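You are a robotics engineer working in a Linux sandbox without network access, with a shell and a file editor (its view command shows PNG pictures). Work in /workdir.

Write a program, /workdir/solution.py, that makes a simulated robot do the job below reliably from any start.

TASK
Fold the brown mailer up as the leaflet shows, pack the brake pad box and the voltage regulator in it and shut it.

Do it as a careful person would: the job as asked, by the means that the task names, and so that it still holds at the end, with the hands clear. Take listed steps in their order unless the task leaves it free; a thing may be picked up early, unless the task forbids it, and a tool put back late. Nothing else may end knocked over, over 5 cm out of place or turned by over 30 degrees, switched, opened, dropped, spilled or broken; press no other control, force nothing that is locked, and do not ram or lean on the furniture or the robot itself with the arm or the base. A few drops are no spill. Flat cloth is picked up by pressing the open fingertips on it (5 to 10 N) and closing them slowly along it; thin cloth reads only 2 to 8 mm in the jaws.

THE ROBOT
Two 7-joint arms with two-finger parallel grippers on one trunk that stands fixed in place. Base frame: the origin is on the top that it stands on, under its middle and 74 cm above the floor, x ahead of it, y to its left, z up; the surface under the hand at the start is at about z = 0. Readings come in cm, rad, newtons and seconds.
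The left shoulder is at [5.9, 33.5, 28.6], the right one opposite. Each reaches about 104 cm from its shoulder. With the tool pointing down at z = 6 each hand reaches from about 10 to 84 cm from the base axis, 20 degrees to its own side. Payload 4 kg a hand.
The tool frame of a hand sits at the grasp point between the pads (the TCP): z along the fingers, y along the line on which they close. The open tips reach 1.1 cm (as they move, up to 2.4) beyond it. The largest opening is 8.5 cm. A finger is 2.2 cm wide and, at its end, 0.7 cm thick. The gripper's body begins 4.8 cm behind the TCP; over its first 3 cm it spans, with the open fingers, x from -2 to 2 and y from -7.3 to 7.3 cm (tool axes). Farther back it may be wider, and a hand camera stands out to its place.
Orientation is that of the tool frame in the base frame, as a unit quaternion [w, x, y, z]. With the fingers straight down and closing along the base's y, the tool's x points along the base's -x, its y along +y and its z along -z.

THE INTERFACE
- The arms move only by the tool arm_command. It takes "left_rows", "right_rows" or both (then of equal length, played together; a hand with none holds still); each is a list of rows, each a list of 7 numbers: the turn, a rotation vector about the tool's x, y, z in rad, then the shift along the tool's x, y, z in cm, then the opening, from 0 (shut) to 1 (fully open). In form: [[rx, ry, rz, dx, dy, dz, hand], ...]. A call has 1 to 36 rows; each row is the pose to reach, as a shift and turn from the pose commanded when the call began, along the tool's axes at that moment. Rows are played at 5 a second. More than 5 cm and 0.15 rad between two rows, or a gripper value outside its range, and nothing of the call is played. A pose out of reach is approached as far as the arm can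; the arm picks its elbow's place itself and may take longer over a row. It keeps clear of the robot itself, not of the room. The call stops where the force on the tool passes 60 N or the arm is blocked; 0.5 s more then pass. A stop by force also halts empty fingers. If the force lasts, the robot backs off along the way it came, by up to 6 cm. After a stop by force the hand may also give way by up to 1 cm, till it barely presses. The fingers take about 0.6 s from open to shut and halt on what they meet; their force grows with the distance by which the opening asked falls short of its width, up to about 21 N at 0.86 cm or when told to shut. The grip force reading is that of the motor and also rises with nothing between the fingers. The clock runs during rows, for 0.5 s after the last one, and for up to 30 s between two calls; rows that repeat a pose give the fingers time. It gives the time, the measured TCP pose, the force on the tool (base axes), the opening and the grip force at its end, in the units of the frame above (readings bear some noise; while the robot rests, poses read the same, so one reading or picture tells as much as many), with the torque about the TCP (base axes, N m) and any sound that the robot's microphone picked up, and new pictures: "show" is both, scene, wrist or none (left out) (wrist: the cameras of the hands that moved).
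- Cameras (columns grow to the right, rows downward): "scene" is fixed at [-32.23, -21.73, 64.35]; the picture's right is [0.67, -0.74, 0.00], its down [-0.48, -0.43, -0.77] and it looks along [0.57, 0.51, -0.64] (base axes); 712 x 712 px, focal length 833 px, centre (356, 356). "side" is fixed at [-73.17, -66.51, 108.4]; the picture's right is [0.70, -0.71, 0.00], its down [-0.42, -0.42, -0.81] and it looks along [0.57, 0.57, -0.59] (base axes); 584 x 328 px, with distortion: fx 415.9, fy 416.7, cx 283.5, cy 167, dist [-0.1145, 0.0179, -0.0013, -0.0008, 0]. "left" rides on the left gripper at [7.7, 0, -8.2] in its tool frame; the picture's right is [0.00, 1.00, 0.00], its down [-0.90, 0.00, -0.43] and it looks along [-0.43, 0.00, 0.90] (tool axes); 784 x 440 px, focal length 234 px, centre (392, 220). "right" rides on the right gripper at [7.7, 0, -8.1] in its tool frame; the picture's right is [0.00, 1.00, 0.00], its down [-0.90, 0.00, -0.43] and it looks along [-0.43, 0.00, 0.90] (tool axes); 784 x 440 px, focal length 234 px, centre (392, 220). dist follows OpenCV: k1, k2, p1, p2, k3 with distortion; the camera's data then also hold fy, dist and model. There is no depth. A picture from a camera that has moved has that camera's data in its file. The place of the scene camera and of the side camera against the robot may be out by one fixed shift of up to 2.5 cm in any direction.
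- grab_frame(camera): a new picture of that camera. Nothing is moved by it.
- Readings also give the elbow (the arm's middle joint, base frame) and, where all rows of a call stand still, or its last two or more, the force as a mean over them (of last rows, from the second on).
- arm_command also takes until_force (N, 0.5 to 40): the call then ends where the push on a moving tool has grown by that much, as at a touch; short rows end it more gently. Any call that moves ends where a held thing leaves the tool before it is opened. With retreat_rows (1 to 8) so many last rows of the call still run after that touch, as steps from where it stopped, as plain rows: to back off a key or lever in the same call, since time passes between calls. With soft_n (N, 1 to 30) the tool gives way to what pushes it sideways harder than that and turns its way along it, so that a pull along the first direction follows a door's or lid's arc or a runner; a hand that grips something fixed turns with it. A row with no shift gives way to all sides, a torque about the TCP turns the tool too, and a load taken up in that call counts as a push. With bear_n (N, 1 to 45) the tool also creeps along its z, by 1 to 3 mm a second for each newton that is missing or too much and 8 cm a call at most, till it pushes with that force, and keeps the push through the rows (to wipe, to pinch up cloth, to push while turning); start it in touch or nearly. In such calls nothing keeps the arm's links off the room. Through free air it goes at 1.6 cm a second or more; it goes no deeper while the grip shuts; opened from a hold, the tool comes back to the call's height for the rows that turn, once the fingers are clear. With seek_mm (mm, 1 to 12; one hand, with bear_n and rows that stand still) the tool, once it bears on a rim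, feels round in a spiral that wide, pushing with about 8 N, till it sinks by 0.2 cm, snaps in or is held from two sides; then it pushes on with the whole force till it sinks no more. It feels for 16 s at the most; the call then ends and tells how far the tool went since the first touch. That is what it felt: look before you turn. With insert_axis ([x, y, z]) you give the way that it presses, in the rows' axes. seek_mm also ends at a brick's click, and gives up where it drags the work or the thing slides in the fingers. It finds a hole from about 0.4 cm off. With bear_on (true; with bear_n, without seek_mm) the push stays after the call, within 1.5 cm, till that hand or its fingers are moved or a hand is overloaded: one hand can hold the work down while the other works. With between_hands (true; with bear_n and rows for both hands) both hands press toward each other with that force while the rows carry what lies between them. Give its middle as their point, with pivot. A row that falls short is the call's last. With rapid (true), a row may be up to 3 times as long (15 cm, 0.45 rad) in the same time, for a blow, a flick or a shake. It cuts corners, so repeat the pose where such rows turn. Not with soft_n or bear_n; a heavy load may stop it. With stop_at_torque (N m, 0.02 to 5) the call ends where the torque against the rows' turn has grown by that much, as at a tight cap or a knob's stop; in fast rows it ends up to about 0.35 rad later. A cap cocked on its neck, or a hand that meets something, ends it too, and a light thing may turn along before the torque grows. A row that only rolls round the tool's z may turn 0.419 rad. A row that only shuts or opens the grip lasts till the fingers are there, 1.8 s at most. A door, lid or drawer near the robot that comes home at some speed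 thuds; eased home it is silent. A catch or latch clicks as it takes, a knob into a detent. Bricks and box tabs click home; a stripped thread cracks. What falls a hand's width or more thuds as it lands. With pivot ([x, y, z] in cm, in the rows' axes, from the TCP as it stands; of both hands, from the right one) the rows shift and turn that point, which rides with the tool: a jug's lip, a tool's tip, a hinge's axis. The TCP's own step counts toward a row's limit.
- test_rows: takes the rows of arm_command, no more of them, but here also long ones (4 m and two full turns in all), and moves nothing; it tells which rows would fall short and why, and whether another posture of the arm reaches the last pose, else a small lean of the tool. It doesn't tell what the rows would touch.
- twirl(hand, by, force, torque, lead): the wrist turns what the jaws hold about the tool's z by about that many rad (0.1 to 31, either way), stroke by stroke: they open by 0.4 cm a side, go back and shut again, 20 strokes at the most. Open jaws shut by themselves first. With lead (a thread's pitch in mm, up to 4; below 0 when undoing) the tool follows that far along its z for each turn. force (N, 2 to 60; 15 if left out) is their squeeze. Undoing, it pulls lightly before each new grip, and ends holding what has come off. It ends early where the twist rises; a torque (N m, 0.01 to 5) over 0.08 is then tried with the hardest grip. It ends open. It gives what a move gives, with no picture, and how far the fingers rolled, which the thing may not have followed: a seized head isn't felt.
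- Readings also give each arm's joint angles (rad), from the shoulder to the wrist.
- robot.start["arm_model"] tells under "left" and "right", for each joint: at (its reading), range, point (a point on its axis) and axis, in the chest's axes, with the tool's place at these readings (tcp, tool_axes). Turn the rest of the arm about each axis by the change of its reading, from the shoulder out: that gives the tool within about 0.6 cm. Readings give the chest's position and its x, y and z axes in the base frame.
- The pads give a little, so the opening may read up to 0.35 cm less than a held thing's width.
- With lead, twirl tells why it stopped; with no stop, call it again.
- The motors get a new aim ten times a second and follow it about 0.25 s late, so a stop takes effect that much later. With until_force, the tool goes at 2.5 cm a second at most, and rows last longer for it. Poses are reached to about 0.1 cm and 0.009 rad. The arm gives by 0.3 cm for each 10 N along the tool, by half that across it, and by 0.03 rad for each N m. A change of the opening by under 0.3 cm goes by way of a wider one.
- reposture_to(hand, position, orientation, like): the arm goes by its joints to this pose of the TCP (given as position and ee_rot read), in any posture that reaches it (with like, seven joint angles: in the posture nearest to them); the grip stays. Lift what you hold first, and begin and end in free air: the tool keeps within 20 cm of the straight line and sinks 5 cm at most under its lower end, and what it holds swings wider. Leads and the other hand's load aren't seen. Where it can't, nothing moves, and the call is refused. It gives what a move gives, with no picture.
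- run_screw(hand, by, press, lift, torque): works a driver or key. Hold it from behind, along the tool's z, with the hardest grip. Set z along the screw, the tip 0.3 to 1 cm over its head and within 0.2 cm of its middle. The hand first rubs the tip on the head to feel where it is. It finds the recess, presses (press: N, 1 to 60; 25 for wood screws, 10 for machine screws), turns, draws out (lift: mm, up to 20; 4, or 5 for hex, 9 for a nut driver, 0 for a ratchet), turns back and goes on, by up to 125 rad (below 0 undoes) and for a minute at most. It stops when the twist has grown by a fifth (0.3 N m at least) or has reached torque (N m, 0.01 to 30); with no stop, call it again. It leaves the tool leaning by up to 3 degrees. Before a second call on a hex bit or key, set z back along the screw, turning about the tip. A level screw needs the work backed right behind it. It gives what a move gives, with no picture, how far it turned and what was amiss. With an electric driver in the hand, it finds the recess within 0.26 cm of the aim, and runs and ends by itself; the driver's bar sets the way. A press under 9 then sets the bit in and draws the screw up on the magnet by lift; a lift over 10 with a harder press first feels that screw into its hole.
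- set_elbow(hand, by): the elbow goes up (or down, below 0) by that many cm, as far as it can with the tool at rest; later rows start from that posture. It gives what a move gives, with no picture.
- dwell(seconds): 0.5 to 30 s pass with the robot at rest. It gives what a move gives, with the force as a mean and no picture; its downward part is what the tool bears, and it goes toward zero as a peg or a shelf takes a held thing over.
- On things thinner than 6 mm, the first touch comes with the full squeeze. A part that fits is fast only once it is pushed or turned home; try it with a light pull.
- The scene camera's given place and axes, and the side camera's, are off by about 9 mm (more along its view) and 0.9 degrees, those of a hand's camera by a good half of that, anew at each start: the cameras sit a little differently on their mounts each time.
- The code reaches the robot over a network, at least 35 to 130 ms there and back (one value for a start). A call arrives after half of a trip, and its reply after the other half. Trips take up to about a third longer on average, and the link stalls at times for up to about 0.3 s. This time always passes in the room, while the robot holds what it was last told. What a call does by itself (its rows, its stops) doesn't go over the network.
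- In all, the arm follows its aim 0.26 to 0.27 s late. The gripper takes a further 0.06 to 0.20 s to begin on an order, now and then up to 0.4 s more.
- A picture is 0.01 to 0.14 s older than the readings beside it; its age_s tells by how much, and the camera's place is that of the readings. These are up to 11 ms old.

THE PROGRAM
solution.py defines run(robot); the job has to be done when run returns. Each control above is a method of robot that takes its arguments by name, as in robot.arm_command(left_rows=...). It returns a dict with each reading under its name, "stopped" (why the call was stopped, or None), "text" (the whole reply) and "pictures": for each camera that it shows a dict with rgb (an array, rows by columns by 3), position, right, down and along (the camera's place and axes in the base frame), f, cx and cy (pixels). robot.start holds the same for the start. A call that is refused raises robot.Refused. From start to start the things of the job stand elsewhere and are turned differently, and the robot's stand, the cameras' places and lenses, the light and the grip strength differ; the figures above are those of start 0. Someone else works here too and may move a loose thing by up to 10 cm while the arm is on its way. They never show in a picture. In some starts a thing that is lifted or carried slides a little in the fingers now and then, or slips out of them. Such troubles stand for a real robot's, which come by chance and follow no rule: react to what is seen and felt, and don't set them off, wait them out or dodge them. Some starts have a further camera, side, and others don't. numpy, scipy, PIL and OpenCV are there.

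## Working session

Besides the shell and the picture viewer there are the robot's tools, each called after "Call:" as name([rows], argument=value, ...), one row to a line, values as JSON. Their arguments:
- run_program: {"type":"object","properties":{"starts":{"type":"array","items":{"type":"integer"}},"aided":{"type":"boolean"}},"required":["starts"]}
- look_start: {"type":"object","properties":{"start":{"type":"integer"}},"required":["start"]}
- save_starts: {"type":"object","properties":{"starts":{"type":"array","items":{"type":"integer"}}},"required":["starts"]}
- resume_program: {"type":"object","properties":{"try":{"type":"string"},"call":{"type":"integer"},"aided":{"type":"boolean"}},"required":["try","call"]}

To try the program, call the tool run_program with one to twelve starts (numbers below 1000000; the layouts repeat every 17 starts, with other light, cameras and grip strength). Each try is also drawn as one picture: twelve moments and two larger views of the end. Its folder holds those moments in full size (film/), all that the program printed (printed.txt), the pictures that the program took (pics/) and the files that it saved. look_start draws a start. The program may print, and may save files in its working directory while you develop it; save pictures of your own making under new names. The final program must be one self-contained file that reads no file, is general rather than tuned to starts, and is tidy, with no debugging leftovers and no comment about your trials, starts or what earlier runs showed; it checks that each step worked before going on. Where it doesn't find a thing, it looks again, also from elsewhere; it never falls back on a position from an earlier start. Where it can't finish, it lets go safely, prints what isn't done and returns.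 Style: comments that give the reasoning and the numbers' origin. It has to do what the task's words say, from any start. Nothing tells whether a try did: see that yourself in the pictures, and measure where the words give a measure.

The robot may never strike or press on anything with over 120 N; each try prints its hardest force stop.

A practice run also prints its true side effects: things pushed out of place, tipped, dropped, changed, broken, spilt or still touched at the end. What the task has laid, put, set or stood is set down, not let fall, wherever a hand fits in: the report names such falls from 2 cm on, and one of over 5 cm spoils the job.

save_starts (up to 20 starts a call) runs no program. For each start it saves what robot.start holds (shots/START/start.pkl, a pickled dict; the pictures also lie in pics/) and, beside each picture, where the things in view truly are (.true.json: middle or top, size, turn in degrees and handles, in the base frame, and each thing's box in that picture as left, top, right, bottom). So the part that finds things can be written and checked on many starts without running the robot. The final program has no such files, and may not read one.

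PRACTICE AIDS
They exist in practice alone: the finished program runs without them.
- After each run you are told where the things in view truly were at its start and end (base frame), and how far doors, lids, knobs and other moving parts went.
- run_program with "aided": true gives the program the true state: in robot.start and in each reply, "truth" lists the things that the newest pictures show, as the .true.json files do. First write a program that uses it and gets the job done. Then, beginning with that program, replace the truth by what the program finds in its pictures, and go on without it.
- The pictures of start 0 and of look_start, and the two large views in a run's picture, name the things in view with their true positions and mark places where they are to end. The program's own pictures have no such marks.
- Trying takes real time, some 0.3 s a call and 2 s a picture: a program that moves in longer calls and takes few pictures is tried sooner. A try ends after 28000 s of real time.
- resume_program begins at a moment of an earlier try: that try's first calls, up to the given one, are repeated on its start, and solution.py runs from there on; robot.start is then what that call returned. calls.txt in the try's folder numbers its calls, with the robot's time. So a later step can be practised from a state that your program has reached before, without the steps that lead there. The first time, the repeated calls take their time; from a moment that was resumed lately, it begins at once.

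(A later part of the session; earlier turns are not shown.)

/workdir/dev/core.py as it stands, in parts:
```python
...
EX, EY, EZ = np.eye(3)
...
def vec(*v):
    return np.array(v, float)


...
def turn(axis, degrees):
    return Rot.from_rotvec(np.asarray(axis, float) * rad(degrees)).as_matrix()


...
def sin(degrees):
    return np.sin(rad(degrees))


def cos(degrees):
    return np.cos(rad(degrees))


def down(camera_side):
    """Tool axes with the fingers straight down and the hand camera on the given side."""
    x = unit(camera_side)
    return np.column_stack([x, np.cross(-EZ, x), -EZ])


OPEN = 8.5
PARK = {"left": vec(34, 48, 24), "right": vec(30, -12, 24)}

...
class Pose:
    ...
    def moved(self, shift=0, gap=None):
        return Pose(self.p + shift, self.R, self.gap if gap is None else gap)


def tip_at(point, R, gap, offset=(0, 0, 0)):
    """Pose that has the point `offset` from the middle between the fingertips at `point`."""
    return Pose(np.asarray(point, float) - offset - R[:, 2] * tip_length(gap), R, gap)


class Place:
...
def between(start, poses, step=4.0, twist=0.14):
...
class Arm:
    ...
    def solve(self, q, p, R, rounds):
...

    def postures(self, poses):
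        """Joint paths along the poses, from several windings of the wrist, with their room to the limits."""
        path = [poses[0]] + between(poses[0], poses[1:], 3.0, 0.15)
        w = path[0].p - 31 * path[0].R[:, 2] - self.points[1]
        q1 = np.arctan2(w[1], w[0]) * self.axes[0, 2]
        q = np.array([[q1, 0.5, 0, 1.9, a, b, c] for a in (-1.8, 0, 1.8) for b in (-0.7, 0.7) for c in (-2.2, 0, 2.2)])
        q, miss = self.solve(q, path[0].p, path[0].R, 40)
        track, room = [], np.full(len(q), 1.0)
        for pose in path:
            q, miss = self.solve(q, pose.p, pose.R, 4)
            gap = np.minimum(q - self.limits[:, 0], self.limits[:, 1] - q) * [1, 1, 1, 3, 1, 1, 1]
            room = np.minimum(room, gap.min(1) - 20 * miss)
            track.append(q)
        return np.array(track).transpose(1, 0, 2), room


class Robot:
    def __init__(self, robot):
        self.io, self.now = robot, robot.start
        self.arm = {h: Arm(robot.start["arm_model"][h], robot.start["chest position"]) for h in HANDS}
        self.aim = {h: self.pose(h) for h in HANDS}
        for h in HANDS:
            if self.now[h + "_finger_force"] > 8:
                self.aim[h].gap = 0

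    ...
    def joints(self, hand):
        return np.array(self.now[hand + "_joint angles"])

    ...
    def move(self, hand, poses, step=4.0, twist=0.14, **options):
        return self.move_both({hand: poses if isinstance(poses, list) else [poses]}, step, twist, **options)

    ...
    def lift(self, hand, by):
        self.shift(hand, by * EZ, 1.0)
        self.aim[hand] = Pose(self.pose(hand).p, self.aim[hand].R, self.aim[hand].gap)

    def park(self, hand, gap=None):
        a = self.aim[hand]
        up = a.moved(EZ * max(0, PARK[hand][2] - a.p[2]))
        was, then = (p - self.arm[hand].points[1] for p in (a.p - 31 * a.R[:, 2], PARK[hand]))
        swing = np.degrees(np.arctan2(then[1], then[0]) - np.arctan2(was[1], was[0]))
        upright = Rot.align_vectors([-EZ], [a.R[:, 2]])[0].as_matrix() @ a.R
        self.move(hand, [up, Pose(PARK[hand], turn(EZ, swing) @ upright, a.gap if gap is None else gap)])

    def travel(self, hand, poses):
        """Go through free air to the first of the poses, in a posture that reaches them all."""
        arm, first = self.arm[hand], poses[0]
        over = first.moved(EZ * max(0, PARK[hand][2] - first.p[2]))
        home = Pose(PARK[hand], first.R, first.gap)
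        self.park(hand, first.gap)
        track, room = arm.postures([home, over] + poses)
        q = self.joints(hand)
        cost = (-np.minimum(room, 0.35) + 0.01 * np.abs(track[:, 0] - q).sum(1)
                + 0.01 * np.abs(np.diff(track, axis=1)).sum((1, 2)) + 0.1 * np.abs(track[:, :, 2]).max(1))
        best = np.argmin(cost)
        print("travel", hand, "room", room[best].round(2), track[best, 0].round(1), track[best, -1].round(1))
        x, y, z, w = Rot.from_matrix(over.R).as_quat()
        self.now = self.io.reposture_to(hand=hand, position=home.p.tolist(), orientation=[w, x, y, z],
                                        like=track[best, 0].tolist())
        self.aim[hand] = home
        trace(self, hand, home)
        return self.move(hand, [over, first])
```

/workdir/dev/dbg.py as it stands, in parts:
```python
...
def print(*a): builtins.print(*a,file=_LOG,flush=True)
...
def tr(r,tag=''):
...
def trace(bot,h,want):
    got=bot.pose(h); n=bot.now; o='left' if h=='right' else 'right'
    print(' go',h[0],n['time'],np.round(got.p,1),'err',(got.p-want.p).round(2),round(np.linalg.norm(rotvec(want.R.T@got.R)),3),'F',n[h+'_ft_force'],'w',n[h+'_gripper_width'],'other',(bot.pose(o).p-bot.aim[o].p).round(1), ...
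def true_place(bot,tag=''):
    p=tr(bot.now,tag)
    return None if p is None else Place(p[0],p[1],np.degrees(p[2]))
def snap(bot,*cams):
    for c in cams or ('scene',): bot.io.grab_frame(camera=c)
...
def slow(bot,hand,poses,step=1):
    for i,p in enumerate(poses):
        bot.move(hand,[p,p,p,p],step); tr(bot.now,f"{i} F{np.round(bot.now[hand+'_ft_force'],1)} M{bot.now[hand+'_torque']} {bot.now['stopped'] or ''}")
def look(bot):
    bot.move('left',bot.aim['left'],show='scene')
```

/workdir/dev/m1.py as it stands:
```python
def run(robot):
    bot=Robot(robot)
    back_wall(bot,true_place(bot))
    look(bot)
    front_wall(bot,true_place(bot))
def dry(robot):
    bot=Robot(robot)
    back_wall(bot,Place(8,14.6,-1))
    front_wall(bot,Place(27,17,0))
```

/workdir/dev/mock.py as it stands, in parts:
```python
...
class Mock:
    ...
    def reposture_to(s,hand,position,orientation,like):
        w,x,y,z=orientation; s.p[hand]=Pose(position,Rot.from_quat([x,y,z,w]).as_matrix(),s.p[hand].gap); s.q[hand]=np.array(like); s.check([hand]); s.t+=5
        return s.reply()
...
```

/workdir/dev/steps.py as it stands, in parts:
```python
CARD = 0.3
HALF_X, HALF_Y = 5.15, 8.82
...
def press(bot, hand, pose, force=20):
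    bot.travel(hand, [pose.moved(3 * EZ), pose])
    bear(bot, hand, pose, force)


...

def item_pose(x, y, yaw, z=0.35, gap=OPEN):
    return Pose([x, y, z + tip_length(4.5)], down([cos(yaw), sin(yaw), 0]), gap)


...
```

```bash
cd /workdir/dev; python3 - <<'E'
s=open('core.py').read()
a=s.index("    def park("); b=s.index("    def travel(")
s=s[:a]+'''    def parked(self, hand, a):
        """The pose `a` swung round the shoulder to the hand's resting place, and set upright."""
        was, then = (p - self.arm[hand].points[1] for p in (a.p - 31 * a.R[:, 2], PARK[hand]))
        swing = np.degrees(np.arctan2(then[1], then[0]) - np.arctan2(was[1], was[0]))
        upright = Rot.align_vectors([-EZ], [a.R[:, 2]])[0].as_matrix() @ a.R
        return Pose(PARK[hand], turn(EZ, swing) @ upright, a.gap)

    def park(self, hand, gap=None):
        a = self.aim[hand]
        self.move(hand, [a.moved(EZ * max(0, PARK[hand][2] - a.p[2])), self.parked(hand, a).moved(gap=gap)])

'''+s[b:]
s=s.replace("home = Pose(PARK[hand], first.R, first.gap)","home = self.parked(hand, first)").replace("Rot.from_matrix(over.R).as_quat()","Rot.from_matrix(home.R).as_quat()")
open('core.py','w').write(s)
E
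./B m1.py; python3 mock.py 7; grep travel /tmp/log.txt
```

```text
21 back_wall:371<dry:425 | left leaflet 0.07 link[35. 15.  5.]
34 back_wall:384<dry:425 | right leaflet 0.32 camera[31. 15.  7.]
36 back_wall:387<dry:425 | right leaflet 0.50 camera[31. 15.  7.]
37 back_wall:387<dry:425 | left IK 0.11 [ 1.  -0.1 -0.2  2.5  0.3  0.7  0.1][20. 17. 17.]
38 back_wall:387<dry:425 | left IK 0.10 [ 1.  -0.1 -0.2  2.5  0.3  0.7  0.1][20. 17. 17.]
39 back_wall:387<dry:425 | left IK 0.10 [ 1.  -0.1 -0.1  2.5  0.4  0.7  0.1][20. 17. 17.]
40 back_wall:387<dry:425 | left IK 0.10 [ 1.  -0.1 -0.1  2.5  0.4  0.6  0.1][20. 17. 17.]
41 back_wall:387<dry:425 | left IK 0.10 [ 1.  -0.1 -0.1  2.5  0.4  0.6  0.2][21. 17. 17.]
42 back_wall:387<dry:425 | left IK 0.10 [ 1.  -0.1 -0.1  2.5  0.4  0.6  0.2][21. 17. 17.]
43 back_wall:388<dry:425 | right leaflet 0.19 camera[31. 15.  7.]
44 back_wall:389<dry:425 | right leaflet 0.69 camera[31. 15.  8.]
53 bear:273<press:269<front_wall:397 | left IK 0.09 [ 0.3  0.6 -0.   2.5  0.3  0.1  2.5][29. 24.  2.]
54 bear:274<press:269<front_wall:397 | left IK 0.08 [ 0.3  0.6 -0.   2.5  0.3  0.1  2.5][29. 24.  2.]
75 lift:192<front_wall:405<dry:426 | left IK 0.10 [ 0.3  0.5 -0.1  2.5  0.3  0.1  2.5][29. 24.  3.]
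calls 77 time 169
travel right room 0.85 [ 0.8  0.1  0.1  2.  -0.   1.1  1.6] [1.6 0.9 0.  1.8 0.9 0.7 0.8]
travel left room 0.04 [-0.4  0.1  0.1  2.  -0.   1.1  1.1] [ 0.8 -0.  -0.3  2.5  0.4  0.6  0.1]
travel right room 0.58 [ 0.7  0.1 -0.   2.   0.   1.1 -0.6] [ 0.9  1.  -0.   1.3 -0.3  1.2 -0.8]
travel left room 0.08 [-0.6  0.1 -0.1  2.   0.   1.1  2.8] [ 0.3  0.6 -0.   2.5  0.2  0.1  2.5]
travel right room 0.83 [ 0.7  0.1 -0.   2.   0.   1.1  1.7] [1.6 0.9 0.2 1.7 0.5 0.6 1.2]
```

Call:
resume_program(try="012_start7", call=14, aided=true)

```text
start 7: the program ran to its end; ended at 237 s after 78 calls; force stops 0; side effects: none; picture: runs/026_start7/film.png
truly, at the start (base frame, cm): brown mailer middle [9.0, 14.6, 0.2], turned -91.0 degrees; brake pad box middle [27.0, -3.2, 0.9], turned -22.0 degrees; brown mailer inside top [9.4, 14.6, 0.3], turned -91.0 degrees; voltage regulator middle [26.6, 44.3, 0.9], turned 151.0 degrees; mailer leaflet middle [50.0, 21.8, 13.3], turned -89.0 degrees; brown mailer tuck flap middle [33.2, 14.2, 0.2], turned to -0.0 degrees (shut 90.0, open 0.0); brown mailer right lid wing middle [25.3, 4.3, 0.2], turned to 0.0 degrees (shut 90.0, open 0.0); brown mailer lid middle [25.5, 14.3, 0.2], turned to -0.0 degrees (shut 90.0, open 0.0); brown mailer left lid wing middle [25.6, 24.3, 0.2], turned to 0.0 degrees (shut 90.0, open 0.0); brown mailer back wall middle [17.3, 14.5, 0.2], turned to -0.0 degrees (shut 90.0, open 0.0); brown mailer right back ear middle [17.0, 3.7, 0.2], turned to 0.0 degrees (shut 90.0, open 0.0); red plug middle [23.2, -11.4, 0.7], turned -90.0 degrees; brown mailer left back ear middle [17.4, 25.2, 0.2], turned to 0.0 degrees (shut 90.0, open 0.0); red plug middle [23.2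, -16.6, 0.7], turned -90.0 degrees; blue plug middle [23.2, -19.9, 0.7], turned -90.0 degrees
truly, at the end (base frame, cm): brown mailer middle [26.8, 17.2, 0.2], turned -90.0 degrees; brake pad box middle [35.0, -18.1, 0.9], turned -90.0 degrees; brown mailer inside top [27.2, 17.2, 0.3], turned -90.0 degrees; voltage regulator middle [32.0, 46.0, 0.9], turned 180.0 degrees; brown mailer right lid wing middle [35.2, 7.3, 10.9], turned to 0.3 degrees (shut 90.0, open 0.0); red plug middle [23.2, -11.4, 0.7], turned -90.0 degrees; brown mailer left lid wing middle [35.1, 27.3, 10.9], turned to 0.3 degrees (shut 90.0, open 0.0); red plug middle [23.2, -16.6, 0.7], turned -90.0 degrees; blue plug middle [23.2, -19.9, 0.7], turned -90.0 degrees; brown mailer right inner wall middle [26.9, -1.7, 0.2], turned to -0.0 degrees (shut 90.0, open 0.0); blue plug middle [23.2, -25.1, 0.7], turned -90.0 degrees; brown mailer left inner wall middle [26.7, 36.1, 0.2], turned to -0.0 degrees (shut 90.0, open 0.0); brown mailer right wall top middle [26.9, 1.7, 0.2], turned to -0.0 degrees (shut 90.0, open 0.0); brown mailer right back ear middle [33.3, 6.6, 3.0], turned to -18.6 degrees (shut 90.0, open 0.0); brown mailer left back ear middle [33.2, 27.9, 3.0], turned to -18.6 degrees (shut 90.0, open 0.0); brown mailer left wall top middle [26.8, 32.7, 0.2], turned to 0.4 degrees (shut 90.0, open 0.0)
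truly, parts that move: brown mailer tuck flap turns from 90 (shut) to 0 (open) degrees: -0 at the start, -32.1 to 76.4 on the way, -3.7 at the end; brown mailer right lid wing turns from 90 (shut) to 0 (open) degrees: 0 at the start, 0 to 0.3 on the way, 0.3 at the end; brown mailer lid turns from 90 (shut) to 0 (open) degrees: -0 at the start, -39.6 to 16.6 on the way, -15 at the end; brown mailer left lid wing turns from 90 (shut) to 0 (open) degrees: 0 at the start, 0 to 0.4 on the way, 0.3 at the end; brown mailer back wall turns from 90 (shut) to 0 (open) degrees: -0 at the start, -0.1 to 153.5 on the way, 79.8 at the end; brown mailer right back ear turns from 90 (shut) to 0 (open) degrees: 0 at the start, -39.2 to 0.2 on the way, -18.6 at the end; brown mailer left back ear turns from 90 (shut) to 0 (open) degrees: 0 at the start, -39.2 to 0.1 on the way, -18.6 at the end; brown mailer right inner wall turns from 90 (shut) to 0 (open) degrees: -0 at the start, -0 to -0 on the way, -0 at the end
```

```bash
cd /workdir/dev; ./LS; ./V p3 p2 p1 f9
```

```text
026_start7
TR 52.1 ([9.0, 14.6, 0.2], -1.0, 0)
travel left room 0.04 [-0.6 0.1 -0.1 2. 0. 1.1 1.1] [ 0.8 -0. -0.3 2.5 0.4 0.6 0.1]
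edge 0.03 z 0.05
TR [8.2, 3.1, -0.1] 85.9 ([9.0, 14.7, 0.2], -0.9, 0) T=1
TR [8.6, 1.9, -0.5] 88.0 ([9.0, 14.7, 0.2], -0.9, 0) T=22
TR taken 0.33 94.7 ([9.0, 14.7, 0.2], -1.0, 0) T=70
TR near 98.7 ([11.0, 15.2, 0.2], -0.2, 0) T=69
TR 70 108.9 ([11.0, 15.3, 0.2], -0.3, 0) B=65 L=8 T=-2
TR [0.03 0.02 0.05] 109.8 ([11.0, 15.2, 0.2], -0.5, 0) B=65 L=7 T=-2
TR far 114.8 ([25.2, 17.1, 0.5], 0.3, 4) F=4 B=56 L=5 T=5
TR far 117.9 ([25.3, 17.1, 0.4], -0.0, 2) F=2 B=59 L=5 T=4
TR 112 122.0 ([25.3, 17.1, 0.2], -0.0, 0) F=1 B=99 L=11 T=-15
TR free 126.6 ([25.3, 17.1, 0.2], 0.3, 0) B=99 L=11 T=-15
TR over 141.7 ([26.4, 17.1, 0.2], -0.1, 0) F=1 B=120 L=17 T=-32
TR (131, 131, [-4.8, 2.5, 6.1], [3.3, -1.9, 3.4]) 146.6 ([26.5, 17.1, 0.2], 0.0, 0) F=1 B=126 L=6 T=-29
TR (137, 130, [-5.7, 1.4, 5.8], [3.2, -0.5, 2.5]) 147.7 ([26.5, 17.1, 0.2], -0.0, 0) F=1 B=134 L=-4 T=-27
TR (142, 127, [-8.8, 1.4, 8.4], [3.6, -3.0, 8.5]) 148.8 ([26.5, 17.1, 0.2], -0.0, 0) F=1 B=138 L=-11 T=-25 lBe=-3 rBe=-3
TR (147, 123, [-8.6, 2.2, 10.1], [5.3, -3.1, 13.7]) 149.9 ([26.5, 17.1, 0.2], -0.0, 0) F=1 B=142 L=-17 T=-22 lBe=-9 rBe=-9
TR (152, 119, [-9.6, 3.7, 12.2], [6.6, -4.8, 19.8]) 150.9 ([26.5, 17.1, 0.2], -0.0, 0) F=1 B=146 L=-24 T=-19 lBe=-18 rBe=-18
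TR (156, 115, [-11.5, 5.1, 16.9], [4.3, -6.6, 22.6]) 152.0 ([26.5, 17.1, 0.2], -0.0, 0) F=1 B=150 L=-32 T=-16 lBe=-27 rBe=-27
TR (160, 112, [-9.7, 5.4, 16.6], [4.4, -7.3, 25.8]) 153.1 ([26.5, 17.1, 0.2], -0.0, 0) F=1 B=154 L=-40 T=-11 lBe=-39 rBe=-39
TR 154.4 ([26.6, 17.1, 0.2], -0.0, 0) F=1 B=128 L=-13 T=-12 lBe=-19 rBe=-19
TR 157.8 ([26.6, 17.1, 0.2], -0.1, 0) B=128 L=-13 T=-11 rBe=-19
TR (120, 103, 96) 159.5 ([26.7, 17.1, 0.2], -0.1, 0) B=117 L=-14 T=-7 rBe=-19
TR (100, 83, 78) 161.8 ([26.1, 17.3, 0.2], -0.1, 0) B=95 L=-14 T=-4 rBe=-19
TR (83, 66, 62) 163.9 ([26.7, 17.2, 0.2], -0.1, 1) B=80 L=-15 T=-4 rBe=-19
TR 170.4 ([26.7, 17.2, 0.2], -0.1, 0) L=-15 rBe=-19
TR 172.1 ([26.7, 17.2, 0.2], -0.1, 0) L=-15 rBe=-19
travel left room 0.05 [-0.6 0.1 -0.1 2. 0. 1.1 2.8] [ 0.3 0.6 -0. 2.5 0.3 0. 2.5]
TR 186.8 ([26.7, 17.2, 0.2], 0.1, 0) F=1 B=80 L=-15 lBe=-19
edge -0.03 z 0.05
TR [-8.7, -1.1, 0.5] 209.1 ([26.8, 17.2, 0.2], 0.0, 0) F=1 B=80 L=-15 lBe=-19
TR [-10.3, -1.6, -1.2] 211.1 ([26.8, 17.2, 0.2], 0.2, 0) F=21 B=80 L=-15 lBe=-19
TR [-2.4, -0.4, 1.2] 215.4 ([26.9, 17.2, 0.2], 0.2, 0) F=107 B=80 L=-15 lBe=-19 rBe=-19
TR 0 F[-2.3 0.4 1.9] M[0.03, 0.02, 0.03] 216.8 ([26.9, 17.2, 0.2], 0.2, 0) F=117 B=80 L=-15 lBe=-19 rBe=-19
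TR 1 F[-2.3 2.7 2.2] M[0.05, -0.01, 0.04] 218.3 ([26.9, 17.2, 0.2], 0.2, 0) F=127 B=80 L=-15 lBe=-19 rBe=-19
TR 2 F[-3.1 -1.3 3.2] M[-0.03, 0.0, -0.01] 219.8 ([26.9, 17.2, 0.2], 0.2, 0) F=137 B=80 L=-15 lFe=-4 rFe=-4 lBe=-19 rBe=-19
TR 3 F[-5.5 -2.8 8.2] M[-0.03, -0.07, -0.05] 221.2 ([26.9, 17.2, 0.2], 0.2, 0) F=144 B=80 L=-15 lFe=-19 rFe=-19 lBe=-19 rBe=-19
TR 4 F[-6. -2.9 11.5] M[-0.04, -0.17, -0.12] 222.7 ([26.9, 17.2, 0.2], 0.2, 0) F=151 B=80 L=-15 lFe=-43 rFe=-43 lBe=-19 rBe=-19
TR 5 F[-6.2 -6. 20.6] M[-0.19, 0.18, -0.04] 224.2 ([26.9, 17.2, 0.2], 0.2, 0) F=160 B=80 L=-15 lFe=-73 rFe=-73 lBe=-19 rBe=-19
TR 6 F[-10.9 -12.9 37.8] M[-0.33, 0.27, -0.06] 225.7 ([26.9, 17.2, 0.1], 0.2, 0) F=162 B=80 L=-15 lFe=-79 rFe=-79 lBe=-19 rBe=-19
TR 229.0 ([26.9, 17.2, 0.2], 0.2, 0) F=92 B=80 L=-15 lFe=-40 rFe=-40 lBe=-19
TR 236.5 ([26.8, 17.2, 0.2], 0.0, 0) lBe=-19 rBe=-19
['026_start7/pics/105_scene.png', '026_start7/pics/115_scene.png', '026_start7/pics/120_scene.png', '026_start7/film/09_209s.png']
```

View /tmp/v.png

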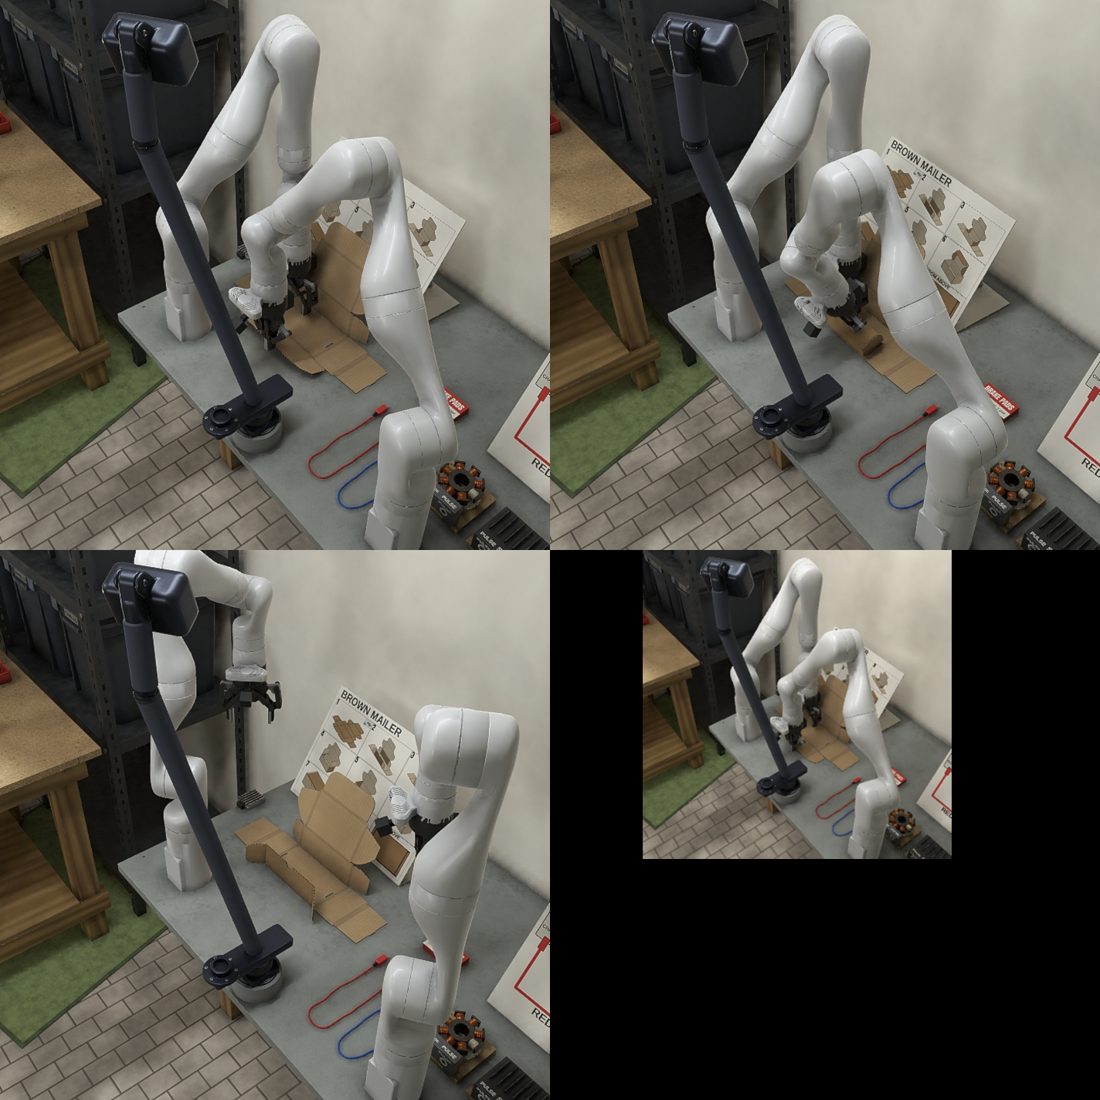

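```bash
cd /workdir/dev
python3 - <<'E'
s=open('steps.py').read()
b=s.index("def item_pose")
s=s[:b]+'''def ear_path(side, end, slope):
    out, inward = side * EY, -end * EX
    R = turn(side * EX, slope - 90) @ down(-out)
    z = 2.2 if slope < 45 else 3.0
    hinge = vec(end * (HALF_X + 0.3), side * 8.48, z)
    way = lambda a: cos(a) * out + sin(a) * inward
    thick = 1.1 * sin(slope)
    sweep = [tip_at(hinge + 3.4 * way(a) + thick * out, R, 0) for a in range(-80, 61, 20)]
    first = [tip_at(hinge + 6 * way(-62) + 5 * out, R, 0), tip_at(hinge + 6 * way(-62), R, 0), tip_at(hinge + 4.6 * way(-58), R, 0)]
    sweep = [tip_at(hinge + 3.6 * way(a), R, 0) for a in range(-40, 61, 20)]
    jaws = lambda a, b, y: tip_at(hinge + (a + b) / 2 * inward + (y + thick) * out, R, a - b)
    squeeze = [jaws(3.0, 3.0, 1.0), jaws(2.6, -1.8, 1.0), jaws(2.6, -1.8, 1.0), jaws(2.6, -1.8, 1.0), jaws(2.6, -1.8, -0.8), jaws(2.4, -0.8, -2), jaws(2.0, -0.6, -3.3), jaws(0.8, -0.4, -3.5)] + [jaws(0.15, 0.15, -3.5)] * 3
    leave = [jaws(4.2, -1.5, -3.0)] * 3
    leave.append(leave[-1].moved(-9 * R[:, 2]))
    return first + sweep, squeeze, leave


def ears(bot, box, hand, side, slopes):
    for end, slope in zip((-1, 1), slopes):
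        sweep, squeeze, leave = map(box, ear_path(side, end, slope))
        bot.travel(hand, sweep + squeeze + leave)
        bot.move(hand, sweep[:3], 0.8); tr(bot.now); snap(bot, hand)
        bot.move(hand, sweep[3:], 0.8); tr(bot.now)
        slow(bot, hand, squeeze); snap(bot, hand)
        bot.move(hand, leave, 0.8); tr(bot.now); snap(bot, hand)
    bot.park(hand)


'''+s[b:]
open('steps.py','w').write(s)
E
cat > m2.py <<'E'
def go(bot,box):
    press(bot, 'left', box(tip_at([2.3, 7.5, CARD], down(-EX), OPEN)), 25); tr(bot.now)
    ears(bot,box,'right',-1,(70,30))
    bot.lift('left',2); bot.park('left')
    press(bot, 'right', box(tip_at([1, -7.5, CARD], down(-EX), OPEN)), 30); tr(bot.now)
    ears(bot,box,'left',1,(30,30)); snap(bot)
def run(robot):
    bot=Robot(robot); look(bot)
    go(bot,true_place(bot))
def dry(robot):
    go(Robot(robot),Place(27,17,0))
E
./B m2.py; python3 mock.py 7; grep travel /tmp/log.txt; tail -2 ../runs/026*/calls.txt
```

```text
4 bear:273<press:269<go:447 | left IK 0.09 [ 0.3  0.6 -0.   2.5  0.3  0.1  2.5][29. 24.  2.]
5 bear:274<press:269<go:447 | left IK 0.08 [ 0.3  0.6 -0.   2.5  0.3  0.1  2.5][29. 24.  2.]
8 travel:223<ears:428<go:448 | right IK 0.12 [ 0.8  0.5 -0.4  2.5 -0.3 -0.2  0.8][16. -0.  5.]
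9 ears:429<go:448<dry:456 | right IK 0.12 [ 0.8  0.5 -0.4  2.5 -0.3 -0.2  0.8][16. -0.  5.]
28 travel:223<ears:428<go:448 | right leaflet -1.89 link[38. -1.  3.]
29 ears:429<go:448<dry:456 | right leaflet -1.89 link[38. -1.  3.]
31 ears:430<go:448<dry:456 | right leaflet -0.19 link[36.  4.  3.]
46 park:204<ears:433<go:448 | right IK -2.32 [ 0.7  0.1  0.   2.   3.1 -1.1 -1.9][ 30. -12.  24.]
47 lift:192<go:449<dry:456 | left IK 0.10 [ 0.3  0.5 -0.1  2.5  0.3  0.1  2.5][29. 24.  3.]
49 park:204<travel:211<press:268 | right IK -2.15 [ 0.8  0.1  0.1  2.   3.1 -1.1 -1.9][ 30. -12.  24.]
57 ears:429<go:451<dry:456 | left robot -0.24 link/base[16. 30.  3.]
59 ears:430<go:451<dry:456 | left robot 1.49 link/base[18. 30.  3.]
76 travel:223<ears:428<go:451 | left leaflet -1.89 link[38. 35.  3.]
77 ears:429<go:451<dry:456 | left leaflet -1.89 link[38. 35.  3.]
79 ears:430<go:451<dry:456 | left leaflet -0.19 link[36. 30.  3.]
calls 95 time 192
travel left room 0.08 [-0.6  0.1 -0.1  2.   0.   1.1  2.8] [ 0.3  0.6 -0.   2.5  0.2  0.1  2.5]
travel right room 0.12 [ 0.5  0.1 -0.3  2.   0.   1.1  0.4] [ 1.   0.4 -0.1  2.1 -0.4  0.4  0.9]
travel right room 0.0 [ 1.4  0.1  0.7  2.   3.1 -1.1 -1.6] [ 0.3  0.9  0.   2.5  1.2 -1.1  0.2]
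travel right room 0.84 [ 0.8  0.1  0.   2.  -0.   1.1  2.1] [ 1.1  0.8 -0.   1.7  0.   0.6  2. ]
travel left room 0.15 [-0.9  0.1 -0.4  2.   0.1  1.1  2.7] [-1.4  1.  -0.5  2.3 -0.2  0.8  2.7]
travel left room 0.24 [-0.7  0.1 -0.2  2.   0.   1.1  2.3] [-1.2  1.  -0.5  2.1 -0.4  0.9  2.7]
91 236.5 s arm_command
92 236.7 s grab_frame
```

```bash
cd /workdir; python3 - <<'E'
import json,glob,numpy as np
for n in range(17):
    T={}
    for f in glob.glob(f'shots/{n}/pics/*.true.json'):
        d=json.load(open(f))
        for t in (d if isinstance(d,list) else d.get('things',d)): T[t['name']]=t
    l=T['mailer leaflet']; m=T['brown mailer']; a=np.radians(l['yaw']+90); c=l['centre']
    foot=lambda y:c[0]-l['size'][1]/2/np.cos(a)-(y-c[1])*np.tan(a)
    p=np.radians(m['yaw']+90); mc=np.array(m['centre'][:2]); tip=mc+27.1*np.array([np.cos(p),np.sin(p)])
    print(n,'blank',m['centre'][:2],m['yaw']+90,'tip',tip.round(1),'room',round(foot(tip[1])-tip[0],1),'leaf',c[:2],l['yaw']+90,'foot',[round(foot(y),1) for y in (0,17,35)],'brake',T['brake pad box']['centre'][:2],T['brake pad box']['yaw'],'reg',T['voltage regulator']['centre'][:2],T['voltage regulator']['yaw'])
print([(k,v.get('centre'),v.get('size')) for k,v in T.items() if not k.startswith('brown')])
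E
```

```text
0 blank [7.5, 16.0] 15.0 tip [33.7 23. ] room 6.4 leaf [49.9, 19.5] 2.0 foot [np.float64(40.9), np.float64(40.3), np.float64(39.7)] brake [31.9, 4.4] 8.0 reg [26.4, 46.7] -15.0
1 blank [14.2, 12.8] 11.0 tip [40.8 18. ] room 1.2 leaf [51.7, 19.7] 0.0 foot [np.float64(42.1), np.float64(42.1), np.float64(42.1)] brake [28.9, -4.5] -26.0 reg [32.1, 38.9] 150.0Traceback (most recent call last):
  File "<stdin>", line 7, in <module>
KeyError: 'mailer leaflet'
```

```bash
cd /workdir; cat > dev/lay.py <<'E'
import json,glob,numpy as np
def things(n):
    T={}
    for f in glob.glob(f'/workdir/shots/{n}/pics/*.true.json'):
        d=json.load(open(f))
        for t in (d if isinstance(d,list) else d.get('things',d)): T[t['name']]=t
    return T
if __name__=='__main__':
  for n in range(17):
    T=things(n)
    l=T.get('mailer leaflet'); m=T['brown mailer']
    if not l: print(n,[(k,v.get('centre'),v.get('yaw')) for k,v in T.items() if not k.startswith('brown mailer ')]); continue
    a=np.radians(l['yaw']+90); c=l['centre']
    foot=lambda y:float(c[0]-l['size'][1]/2/np.cos(a)-(y-c[1])*np.tan(a))
    p=np.radians(m['yaw']+90); mc=np.array(m['centre'][:2]); tip=mc+27.1*np.array([np.cos(p),np.sin(p)])
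    print(n,'blank',m['centre'][:2],m['yaw']+90,'tip',tip.round(1),'room',round(foot(tip[1])-tip[0],1),'leaf',c[:2],l['yaw']+90,'foot',[round(foot(y),1) for y in (0,17,35)],'brake',T['brake pad box']['centre'][:2],T['brake pad box']['yaw'],'reg',T['voltage regulator']['centre'][:2],T['voltage regulator']['yaw'])
  print([(k,v.get('centre'),v.get('size')) for k,v in T.items() if not k.startswith('brown')])
E
python3 dev/lay.py
```

```text
0 blank [7.5, 16.0] 15.0 tip [33.7 23. ] room 6.4 leaf [49.9, 19.5] 2.0 foot [40.9, 40.3, 39.7] brake [31.9, 4.4] 8.0 reg [26.4, 46.7] -15.0
1 blank [14.2, 12.8] 11.0 tip [40.8 18. ] room 1.2 leaf [51.7, 19.7] 0.0 foot [42.1, 42.1, 42.1] brake [28.9, -4.5] -26.0 reg [32.1, 38.9] 150.0
2 [('brown mailer', [16.2, 53.8, 0.2], -85.0), ('brake pad box', [30.5, 28.6, 0.9], 98.0), ('voltage regulator', [29.0, 73.3, 0.9], 155.0), ('blue plug', [23.2, 10.1, 0.7], -90.0), ('wiring chart', [42.4, -22.0, 13.3], -90.0), ('red plug', [23.2, 18.6, 0.7], -90.0), ('blue lead', [11.5, 7.5, 0.3], None), ('red lead', [11.4, 16.0, 0.3], None)]
3 blank [14.1, 16.5] -19.0 tip [39.7  7.7] room 4.1 leaf [53.5, 8.3] 3.0 foot [44.3, 43.4, 42.4] brake [20.5, -4.3] 72.0 reg [40.7, 39.0] 47.0
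4 blank [9.7, 16.7] -2.0 tip [36.8 15.8] room 4.9 leaf [51.4, 15.0] 5.0 foot [43.0, 41.5, 40.0] brake [33.2, -3.6] -15.0 reg [19.3, 44.9] 132.0
5 blank [5.5, 18.0] 3.0 tip [32.6 19.4] room 8.7 leaf [51.0, 17.9] 4.0 foot [42.6, 41.4, 40.1] brake [22.5, -6.2] 5.0 reg [23.1, 37.2] -102.0
6 blank [12.8, 15.7] 5.0 tip [39.8 18.1] room 1.8 leaf [51.2, 18.5] 3.0 foot [42.5, 41.6, 40.7] brake [31.0, -2.2] -40.0 reg [18.7, 42.0] 27.0
7 blank [9.0, 14.6] -1.0 tip [36.1 14.1] room 4.4 leaf [50.0, 21.8] 1.0 foot [40.7, 40.4, 40.1] brake [27.0, -3.2] -22.0 reg [26.6, 44.3] 151.0
8 blank [9.8, 16.9] 26.0 tip [34.2 28.8] room 6.3 leaf [51.5, 20.9] 9.0 foot [45.0, 42.3, 39.5] brake [31.9, -1.0] 85.0 reg [30.6, 38.1] -52.0
9 blank [12.9, 14.8] 0.0 tip [40.  14.8] room 0.8 leaf [50.4, 16.1] 3.0 foot [41.6, 40.7, 39.7] brake [31.0, -4.5] -25.0 reg [25.4, 40.0] -47.0
10 blank [11.7, 16.3] 17.0 tip [37.6 24.2] room 1.3 leaf [49.5, 18.0] 8.0 foot [42.3, 39.9, 37.4] brake [29.8, -2.8] 85.0 reg [25.0, 42.4] 49.0
11 blank [14.3, 16.2] 25.0 tip [38.9 27.7] room 2.1 leaf [51.4, 20.3] 6.0 foot [43.8, 42.0, 40.2] brake [34.1, -12.3] 97.0 reg [26.4, 38.2] 170.0
12 blank [11.5, 16.7] -23.0 tip [36.4  6.1] room 3.9 leaf [49.6, 12.8] 4.0 foot [40.8, 39.6, 38.4] brake [28.8, -4.2] 29.0 reg [33.8, 36.3] 81.0
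13 blank [8.6, 17.5] 10.0 tip [35.3 22.2] room 8.4 leaf [52.9, 17.0] -5.0 foot [41.7, 43.2, 44.8] brake [34.3, -3.4] -90.0 reg [26.8, 35.6] -18.0
14 blank [5.5, 15.7] -8.0 tip [32.3 11.9] room 8.3 leaf [49.8, 18.6] 4.0 foot [41.4, 40.2, 39.0] brake [30.2, 0.1] 14.0 reg [20.7, 41.3] 147.0
15 blank [10.2, 15.8] 8.0 tip [37.  19.6] room 2.0 leaf [48.5, 14.5] -2.0 foot [38.3, 38.9, 39.6] brake [23.7, -4.9] -17.0 reg [20.6, 40.4] -83.0
16 blank [8.2, 15.8] 14.0 tip [34.5 22.4] room 4.3 leaf [48.5, 21.8] 3.0 foot [40.0, 39.1, 38.1] brake [27.3, -1.5] 12.0 reg [22.3, 37.2] -36.0
[('brake pad box', [27.3, -1.5, 0.9], [8.5, 4.8, 1.8]), ('voltage regulator', [22.3, 37.2, 0.9], [6.8, 4.4, 1.8]), ('mailer leaflet', [48.5, 21.8, 13.3], [42.0, 19.3, 26.5]), ('red plug', [23.2, -16.6, 0.7], [1.3, 1.3, 4.6]), ('blue plug', [23.2, -25.1, 0.7], [1.3, 1.3, 4.6])]
```

View /workdir/shots/2/pics/000_scene.png

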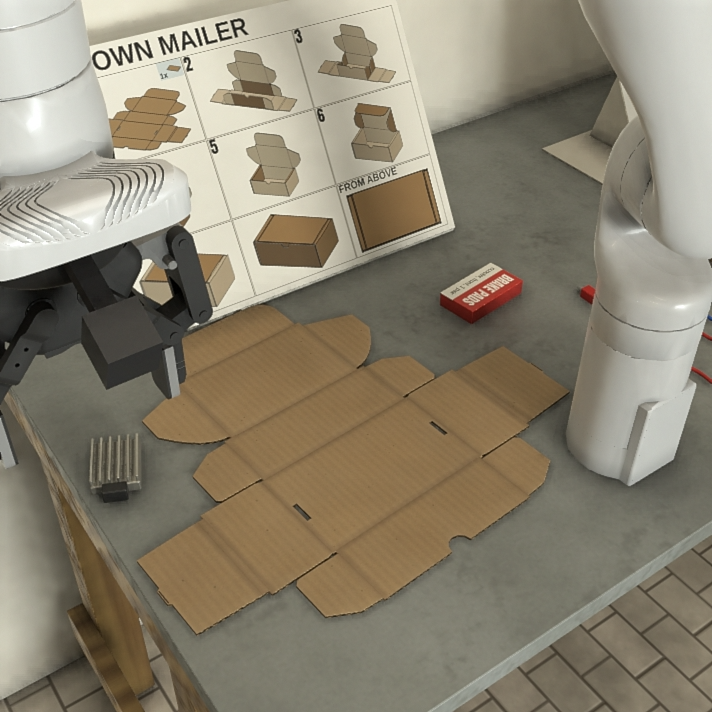

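```bash
cd /workdir/dev; python3 - <<'E'
s=open('steps.py').read()
a=s.index("def ear_path"); b=s.index("def item_pose")
s=s[:a]+'''def ear_path(side, end, slope, rest):
    out, inward = side * EY, -end * EX
    R = turn(side * EX, slope - 90) @ down(-out)
    rolled = lambda by: turn(R[:, 2], -side * end * by * (slope < 45)) @ R
    z = 2.2 if slope < 45 else 3.0
    hinge = vec(end * (HALF_X + 0.3), side * 8.48, z)
    thick = 1.1 * sin(slope)
    tip = lambda a, y, roll=0: tip_at(hinge + a * inward + y * out, rolled(roll), 0)
    behind = 4.67 * sin(rest) - 1.9
    first = tip(behind, 2.6, -45)
    sweep = [first.moved(-4 * R[:, 2]), first, tip(-1.2, 3.5, -20), tip(0.6, 3.6), tip(2, 3), tip(3, 2)]
    jaws = lambda a, b, y: tip_at(hinge + (a + b) / 2 * inward + (y + thick) * out, R, a - b)
    squeeze = [jaws(3.0, 3.0, 0.6), jaws(2.6, -1.8, 0.6), jaws(2.6, -1.8, -0.8), jaws(2.4, -0.8, -2), jaws(2.0, -0.6, -3.3), jaws(0.8, -0.4, -3.5), jaws(0.15, 0.15, -3.5)]
    leave = [jaws(4.2, -1.5, -3.0)] * 3
    leave.append(leave[-1].moved(-9 * R[:, 2]))
    return sweep, squeeze, leave


def ears(bot, box, hand, side, slopes):
    for end, slope, rest in zip((-1, 1), slopes, (-40, -22)):
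        sweep, squeeze, leave = map(box, ear_path(side, end, slope, rest))
        bot.travel(hand, sweep + squeeze + leave)
        bot.move(hand, sweep[:2], 0.8); tr(bot.now); snap(bot, hand)
        bot.move(hand, sweep[2:], 0.8); tr(bot.now)
        slow(bot, hand, squeeze); snap(bot, hand)
        bot.move(hand, leave, 0.8); tr(bot.now); snap(bot, hand)
    bot.park(hand)


'''+s[b:]
open('steps.py','w').write(s)
E
./B m2.py; python3 mock.py 7; grep travel /tmp/log.txt
```

```text
4 bear:273<press:269<go:448 | left IK 0.09 [ 0.3  0.6 -0.   2.5  0.3  0.1  2.5][29. 24.  2.]
5 bear:274<press:269<go:448 | left IK 0.08 [ 0.3  0.6 -0.   2.5  0.3  0.1  2.5][29. 24.  2.]
24 travel:223<ears:429<go:449 | right IK 0.03 [ 1.4  0.7  1.7  2.1 -1.2  1.6 -3. ][33. -5. 24.]
38 park:204<ears:434<go:449 | right IK -40.69 [ 0.8  0.1  0.   2.   0.1  1.  -3.1][ 30. -12.  24.]
39 lift:192<go:450<dry:457 | left IK 0.10 [ 0.3  0.5 -0.1  2.5  0.3  0.1  2.5][29. 24.  3.]
41 park:204<travel:211<press:268 | right IK -41.39 [ 0.9  0.1  0.1  2.   0.1  1.  -3.1][ 30. -12.  24.]
48 travel:223<ears:429<go:452 | left robot 1.86 link/base[17. 34. 20.]
49 ears:430<go:452<dry:457 | left robot 0.92 link/base[17. 30.  3.]
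51 ears:431<go:452<dry:457 | left robot 1.36 link/base[17. 30.  3.]
calls 79 time 163
travel left room 0.08 [-0.6  0.1 -0.1  2.   0.   1.1  2.8] [ 0.3  0.6 -0.   2.5  0.2  0.1  2.5]
travel right room 0.54 [ 0.7  0.1  0.   2.  -0.   1.1  0.4] [ 0.9  0.4 -0.2  2.1 -0.3  0.3  0.8]
travel right room 0.03 [ 1.8  0.9  2.   2.  -0.8  1.6 -3. ] [ 0.1  1.  -0.3  2.4 -2.1  0.9 -2.8]
travel right room 0.84 [ 0.8  0.1  0.   2.  -0.   1.1  2.1] [ 1.1  0.8 -0.   1.7  0.   0.6  2. ]
travel left room 0.21 [-0.5  0.1  0.   2.  -0.   1.1  2. ] [-1.4  1.  -0.5  2.3 -0.2  0.8  2.7]
travel left room 0.12 [-1.3  0.2 -1.   2.   0.2  1.1  2.9] [-1.2  1.  -0.5  2.1 -0.4  0.9  2.7]
```

```bash
cd /workdir/dev; python3 - <<'E'
s=open('core.py').read()
a=s.index("    def postures("); b=s.index("class Robot")
s=s[:a]+'''    def postures(self, poses, q=None):
        """Joint paths along the poses, from `q` or several windings of the wrist, with their room to the limits."""
        path = [poses[0]] + between(poses[0], poses[1:], 3.0, 0.15)
        if q is None:
            w = path[0].p - 31 * path[0].R[:, 2] - self.points[1]
            q1 = np.arctan2(w[1], w[0]) * self.axes[0, 2]
            q = [[q1, 0.5, 0, 1.9, a, b, c] for a in (-1.8, 0, 1.8) for b in (-0.7, 0.7) for c in (-2.2, 0, 2.2)]
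            q, miss = self.solve(np.array(q), path[0].p, path[0].R, 40)
        track, room = [], np.full(len(q), 1.0)
        for pose in path:
            q, miss = self.solve(q, pose.p, pose.R, 4)
            gap = np.minimum(q - self.limits[:, 0], self.limits[:, 1] - q) * [1, 1, 1, 3, 1, 1, 1]
            room = np.minimum(room, gap.min(1) - 20 * miss)
            track.append(q)
        return np.array(track).transpose(1, 0, 2), room


'''+s[b:]
a=s.index("    def parked(")
s=s[:a]+'''    def parked(self, hand, a):
        """Poses at the hand's resting place that follow well on `a`: swung round the shoulder, upright or not."""
        was, then = (p - self.arm[hand].points[1] for p in (a.p - 31 * a.R[:, 2], PARK[hand]))
        swing = turn(EZ, np.degrees(np.arctan2(then[1], then[0]) - np.arctan2(was[1], was[0])))
        upright = Rot.align_vectors([-EZ], [a.R[:, 2]])[0].as_matrix() @ a.R
        return [Pose(PARK[hand], R, a.gap) for R in (swing @ upright, a.R, swing @ a.R)]

    def park(self, hand, gap=None):
        a = self.aim[hand]
        up = a.moved(EZ * max(0, PARK[hand][2] - a.p[2]))
        home = max(self.parked(hand, a),
                   key=lambda p: min(0.03, self.arm[hand].postures([a, up, p], self.joints(hand)[None])[1][0]))
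        self.move(hand, [up, home.moved(gap=gap)])

    def travel(self, hand, poses):
        """Go through free air to the first of the poses, in a posture that reaches them all."""
        first = poses[0]
        over = first.moved(EZ * max(0, PARK[hand][2] - first.p[2]))
        self.park(hand, first.gap)
        ways = []
        for home in self.parked(hand, first):
            track, room = self.arm[hand].postures([home, over] + poses)
            cost = (-np.minimum(room, 0.35) + 0.01 * np.abs(track[:, 0] - self.joints(hand)).sum(1)
                    + 0.01 * np.abs(np.diff(track, axis=1)).sum((1, 2)) + 0.1 * np.abs(track[:, :, 2]).max(1))
            best = np.argmin(cost)
            ways.append((cost[best], home, track[best], room[best]))
        _, home, track, room = min(ways, key=lambda w: w[0])
        print("travel", hand, "room", room.round(2), track[0].round(1), track[-1].round(1))
        x, y, z, w = Rot.from_matrix(home.R).as_quat()
        self.now = self.io.reposture_to(hand=hand, position=home.p.tolist(), orientation=[w, x, y, z],
                                        like=track[0].tolist())
        self.aim[hand] = home
        trace(self, hand, home)
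        return self.move(hand, [over, first])
'''
s=s.replace('"right": vec(30, -12, 24)','"right": vec(33, -10, 24)')
open('core.py','w').write(s)
E
./B m2.py; python3 mock.py 7; grep travel /tmp/log.txt
```

```text
4 bear:279<press:275<go:454 | left IK 0.09 [ 0.3  0.6 -0.   2.5  0.3  0.1  2.5][29. 24.  2.]
5 bear:280<press:275<go:454 | left IK 0.08 [ 0.3  0.6 -0.   2.5  0.3  0.1  2.5][29. 24.  2.]
39 lift:193<go:456<dry:463 | left IK 0.10 [ 0.3  0.5 -0.1  2.5  0.3  0.1  2.5][29. 24.  3.]
48 travel:229<ears:435<go:458 | left robot 1.86 link/base[17. 34. 20.]
49 ears:436<go:458<dry:463 | left robot 0.92 link/base[17. 30.  3.]
51 ears:437<go:458<dry:463 | left robot 1.36 link/base[17. 30.  3.]
calls 79 time 159
travel left room 0.08 [-0.6  0.1 -0.1  2.   0.   1.1  2.8] [ 0.3  0.6 -0.   2.5  0.2  0.1  2.5]
travel right room 0.54 [ 0.7  0.2  0.   1.9 -0.   1.1  0.4] [ 0.9  0.4 -0.2  2.1 -0.3  0.3  0.8]
travel right room 0.24 [-0.1  0.3  0.   2.4  1.9 -1.2  0.3] [ 0.3  0.9 -0.   2.5  1.2 -1.1  0.3]
travel right room 0.84 [ 0.7  0.2  0.1  1.9 -0.   1.1  2.1] [ 1.1  0.8 -0.   1.7  0.   0.6  2. ]
travel left room 0.21 [-0.5  0.1  0.   2.  -0.   1.1  2. ] [-1.4  1.  -0.5  2.3 -0.2  0.8  2.7]
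travel left room 0.32 [-1.1  0.7 -0.2  1.6  2.7 -1.7  0.3] [-0.7  0.9  0.1  2.1  2.4 -1.2 -0. ]
```

Call:
resume_program(try="026_start7", call=91, aided=true)

```text
start 7: the program ran to its end; ended at 408 s after 80 calls; force stops 0; side effects: returns is still touched; returns right side is still touched; picture: runs/027_start7/film.png
truly, at the start (base frame, cm): brown mailer middle [9.0, 14.6, 0.2], turned -91.0 degrees; brake pad box middle [27.0, -3.2, 0.9], turned -22.0 degrees; brown mailer inside top [9.4, 14.6, 0.3], turned -91.0 degrees; voltage regulator middle [26.6, 44.3, 0.9], turned 151.0 degrees; mailer leaflet middle [50.0, 21.8, 13.3], turned -89.0 degrees; brown mailer tuck flap middle [33.2, 14.2, 0.2], turned to -0.0 degrees (shut 90.0, open 0.0); brown mailer right lid wing middle [25.3, 4.3, 0.2], turned to 0.0 degrees (shut 90.0, open 0.0); brown mailer lid middle [25.5, 14.3, 0.2], turned to -0.0 degrees (shut 90.0, open 0.0); brown mailer left lid wing middle [25.6, 24.3, 0.2], turned to 0.0 degrees (shut 90.0, open 0.0); brown mailer back wall middle [17.3, 14.5, 0.2], turned to -0.0 degrees (shut 90.0, open 0.0); brown mailer right back ear middle [17.0, 3.7, 0.2], turned to 0.0 degrees (shut 90.0, open 0.0); red plug middle [23.2, -11.4, 0.7], turned -90.0 degrees; brown mailer left back ear middle [17.4, 25.2, 0.2], turned to 0.0 degrees (shut 90.0, open 0.0); red plug middle [23.2, -16.6, 0.7], turned -90.0 degrees; blue plug middle [23.2, -19.9, 0.7], turned -90.0 degrees
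truly, at the end (base frame, cm): brown mailer middle [26.8, 17.7, 0.2], turned -90.0 degrees; brake pad box middle [35.0, -18.1, 0.9], turned -90.0 degrees; brown mailer inside top [27.2, 17.7, 0.3], turned -90.0 degrees; voltage regulator middle [32.0, 46.0, 0.9], turned 180.0 degrees; brown mailer right back ear middle [30.8, 9.4, 3.7], turned to 94.9 degrees (shut 90.0, open 0.0); brown mailer right outer wall middle [26.9, 5.7, 0.1], turned to -0.1 degrees (shut 90.0, open 0.0); brown mailer right wall top middle [26.9, 2.2, 0.2], turned to 1.0 degrees (shut 90.0, open 0.0); brown mailer right front ear middle [21.0, 6.9, 3.1], turned to -0.4 degrees (shut 90.0, open 0.0); brown mailer back wall middle [32.9, 17.7, 3.2], turned to 72.0 degrees (shut 90.0, open 0.0); brown mailer front wall middle [20.9, 17.6, 3.2], turned to 75.5 degrees (shut 90.0, open 0.0); brown mailer right inner wall middle [27.0, -1.2, 0.3], turned to 1.0 degrees (shut 90.0, open 0.0); brown mailer right lid wing middle [36.7, 7.7, 10.3], turned to 0.2 degrees (shut 90.0, open 0.0); brown mailer lid middle [36.7, 17.7, 10.3], turned to -15.4 degrees (shut 90.0, open 0.0); brown mailer left back ear middle [30.7, 25.9, 3.7], turned to 96.9 degrees (shut 90.0, open 0.0); brown mailer left front ear middle [23.0, 26.1, 3.6], turned to 91.6 degrees (shut 90.0, open 0.0); brown mailer left outer wall middle [26.7, 29.7, 0.2], turned to -0.0 degrees (shut 90.0, open 0.0)
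truly, parts that move: brown mailer tuck flap turns from 90 (shut) to 0 (open) degrees: -0 at the start, -32.1 to 76.4 on the way, -3.7 at the end; brown mailer right lid wing turns from 90 (shut) to 0 (open) degrees: 0 at the start, 0 to 0.3 on the way, 0.2 at the end; brown mailer lid turns from 90 (shut) to 0 (open) degrees: -0 at the start, -39.6 to 16.6 on the way, -15.4 at the end; brown mailer left lid wing turns from 90 (shut) to 0 (open) degrees: 0 at the start, -0.4 to 0.4 on the way, -0.4 at the end; brown mailer back wall turns from 90 (shut) to 0 (open) degrees: -0 at the start, -0.1 to 153.5 on the way, 72 at the end; brown mailer right back ear turns from 90 (shut) to 0 (open) degrees: 0 at the start, -42.9 to 172 on the way, 94.9 at the end; brown mailer left back ear turns from 90 (shut) to 0 (open) degrees: 0 at the start, -39.2 to 172 on the way, 96.9 at the end; brown mailer right inner wall turns from 90 (shut) to 0 (open) degrees: -0 at the start, -0 to 1.2 on the way, 1 at the end
```

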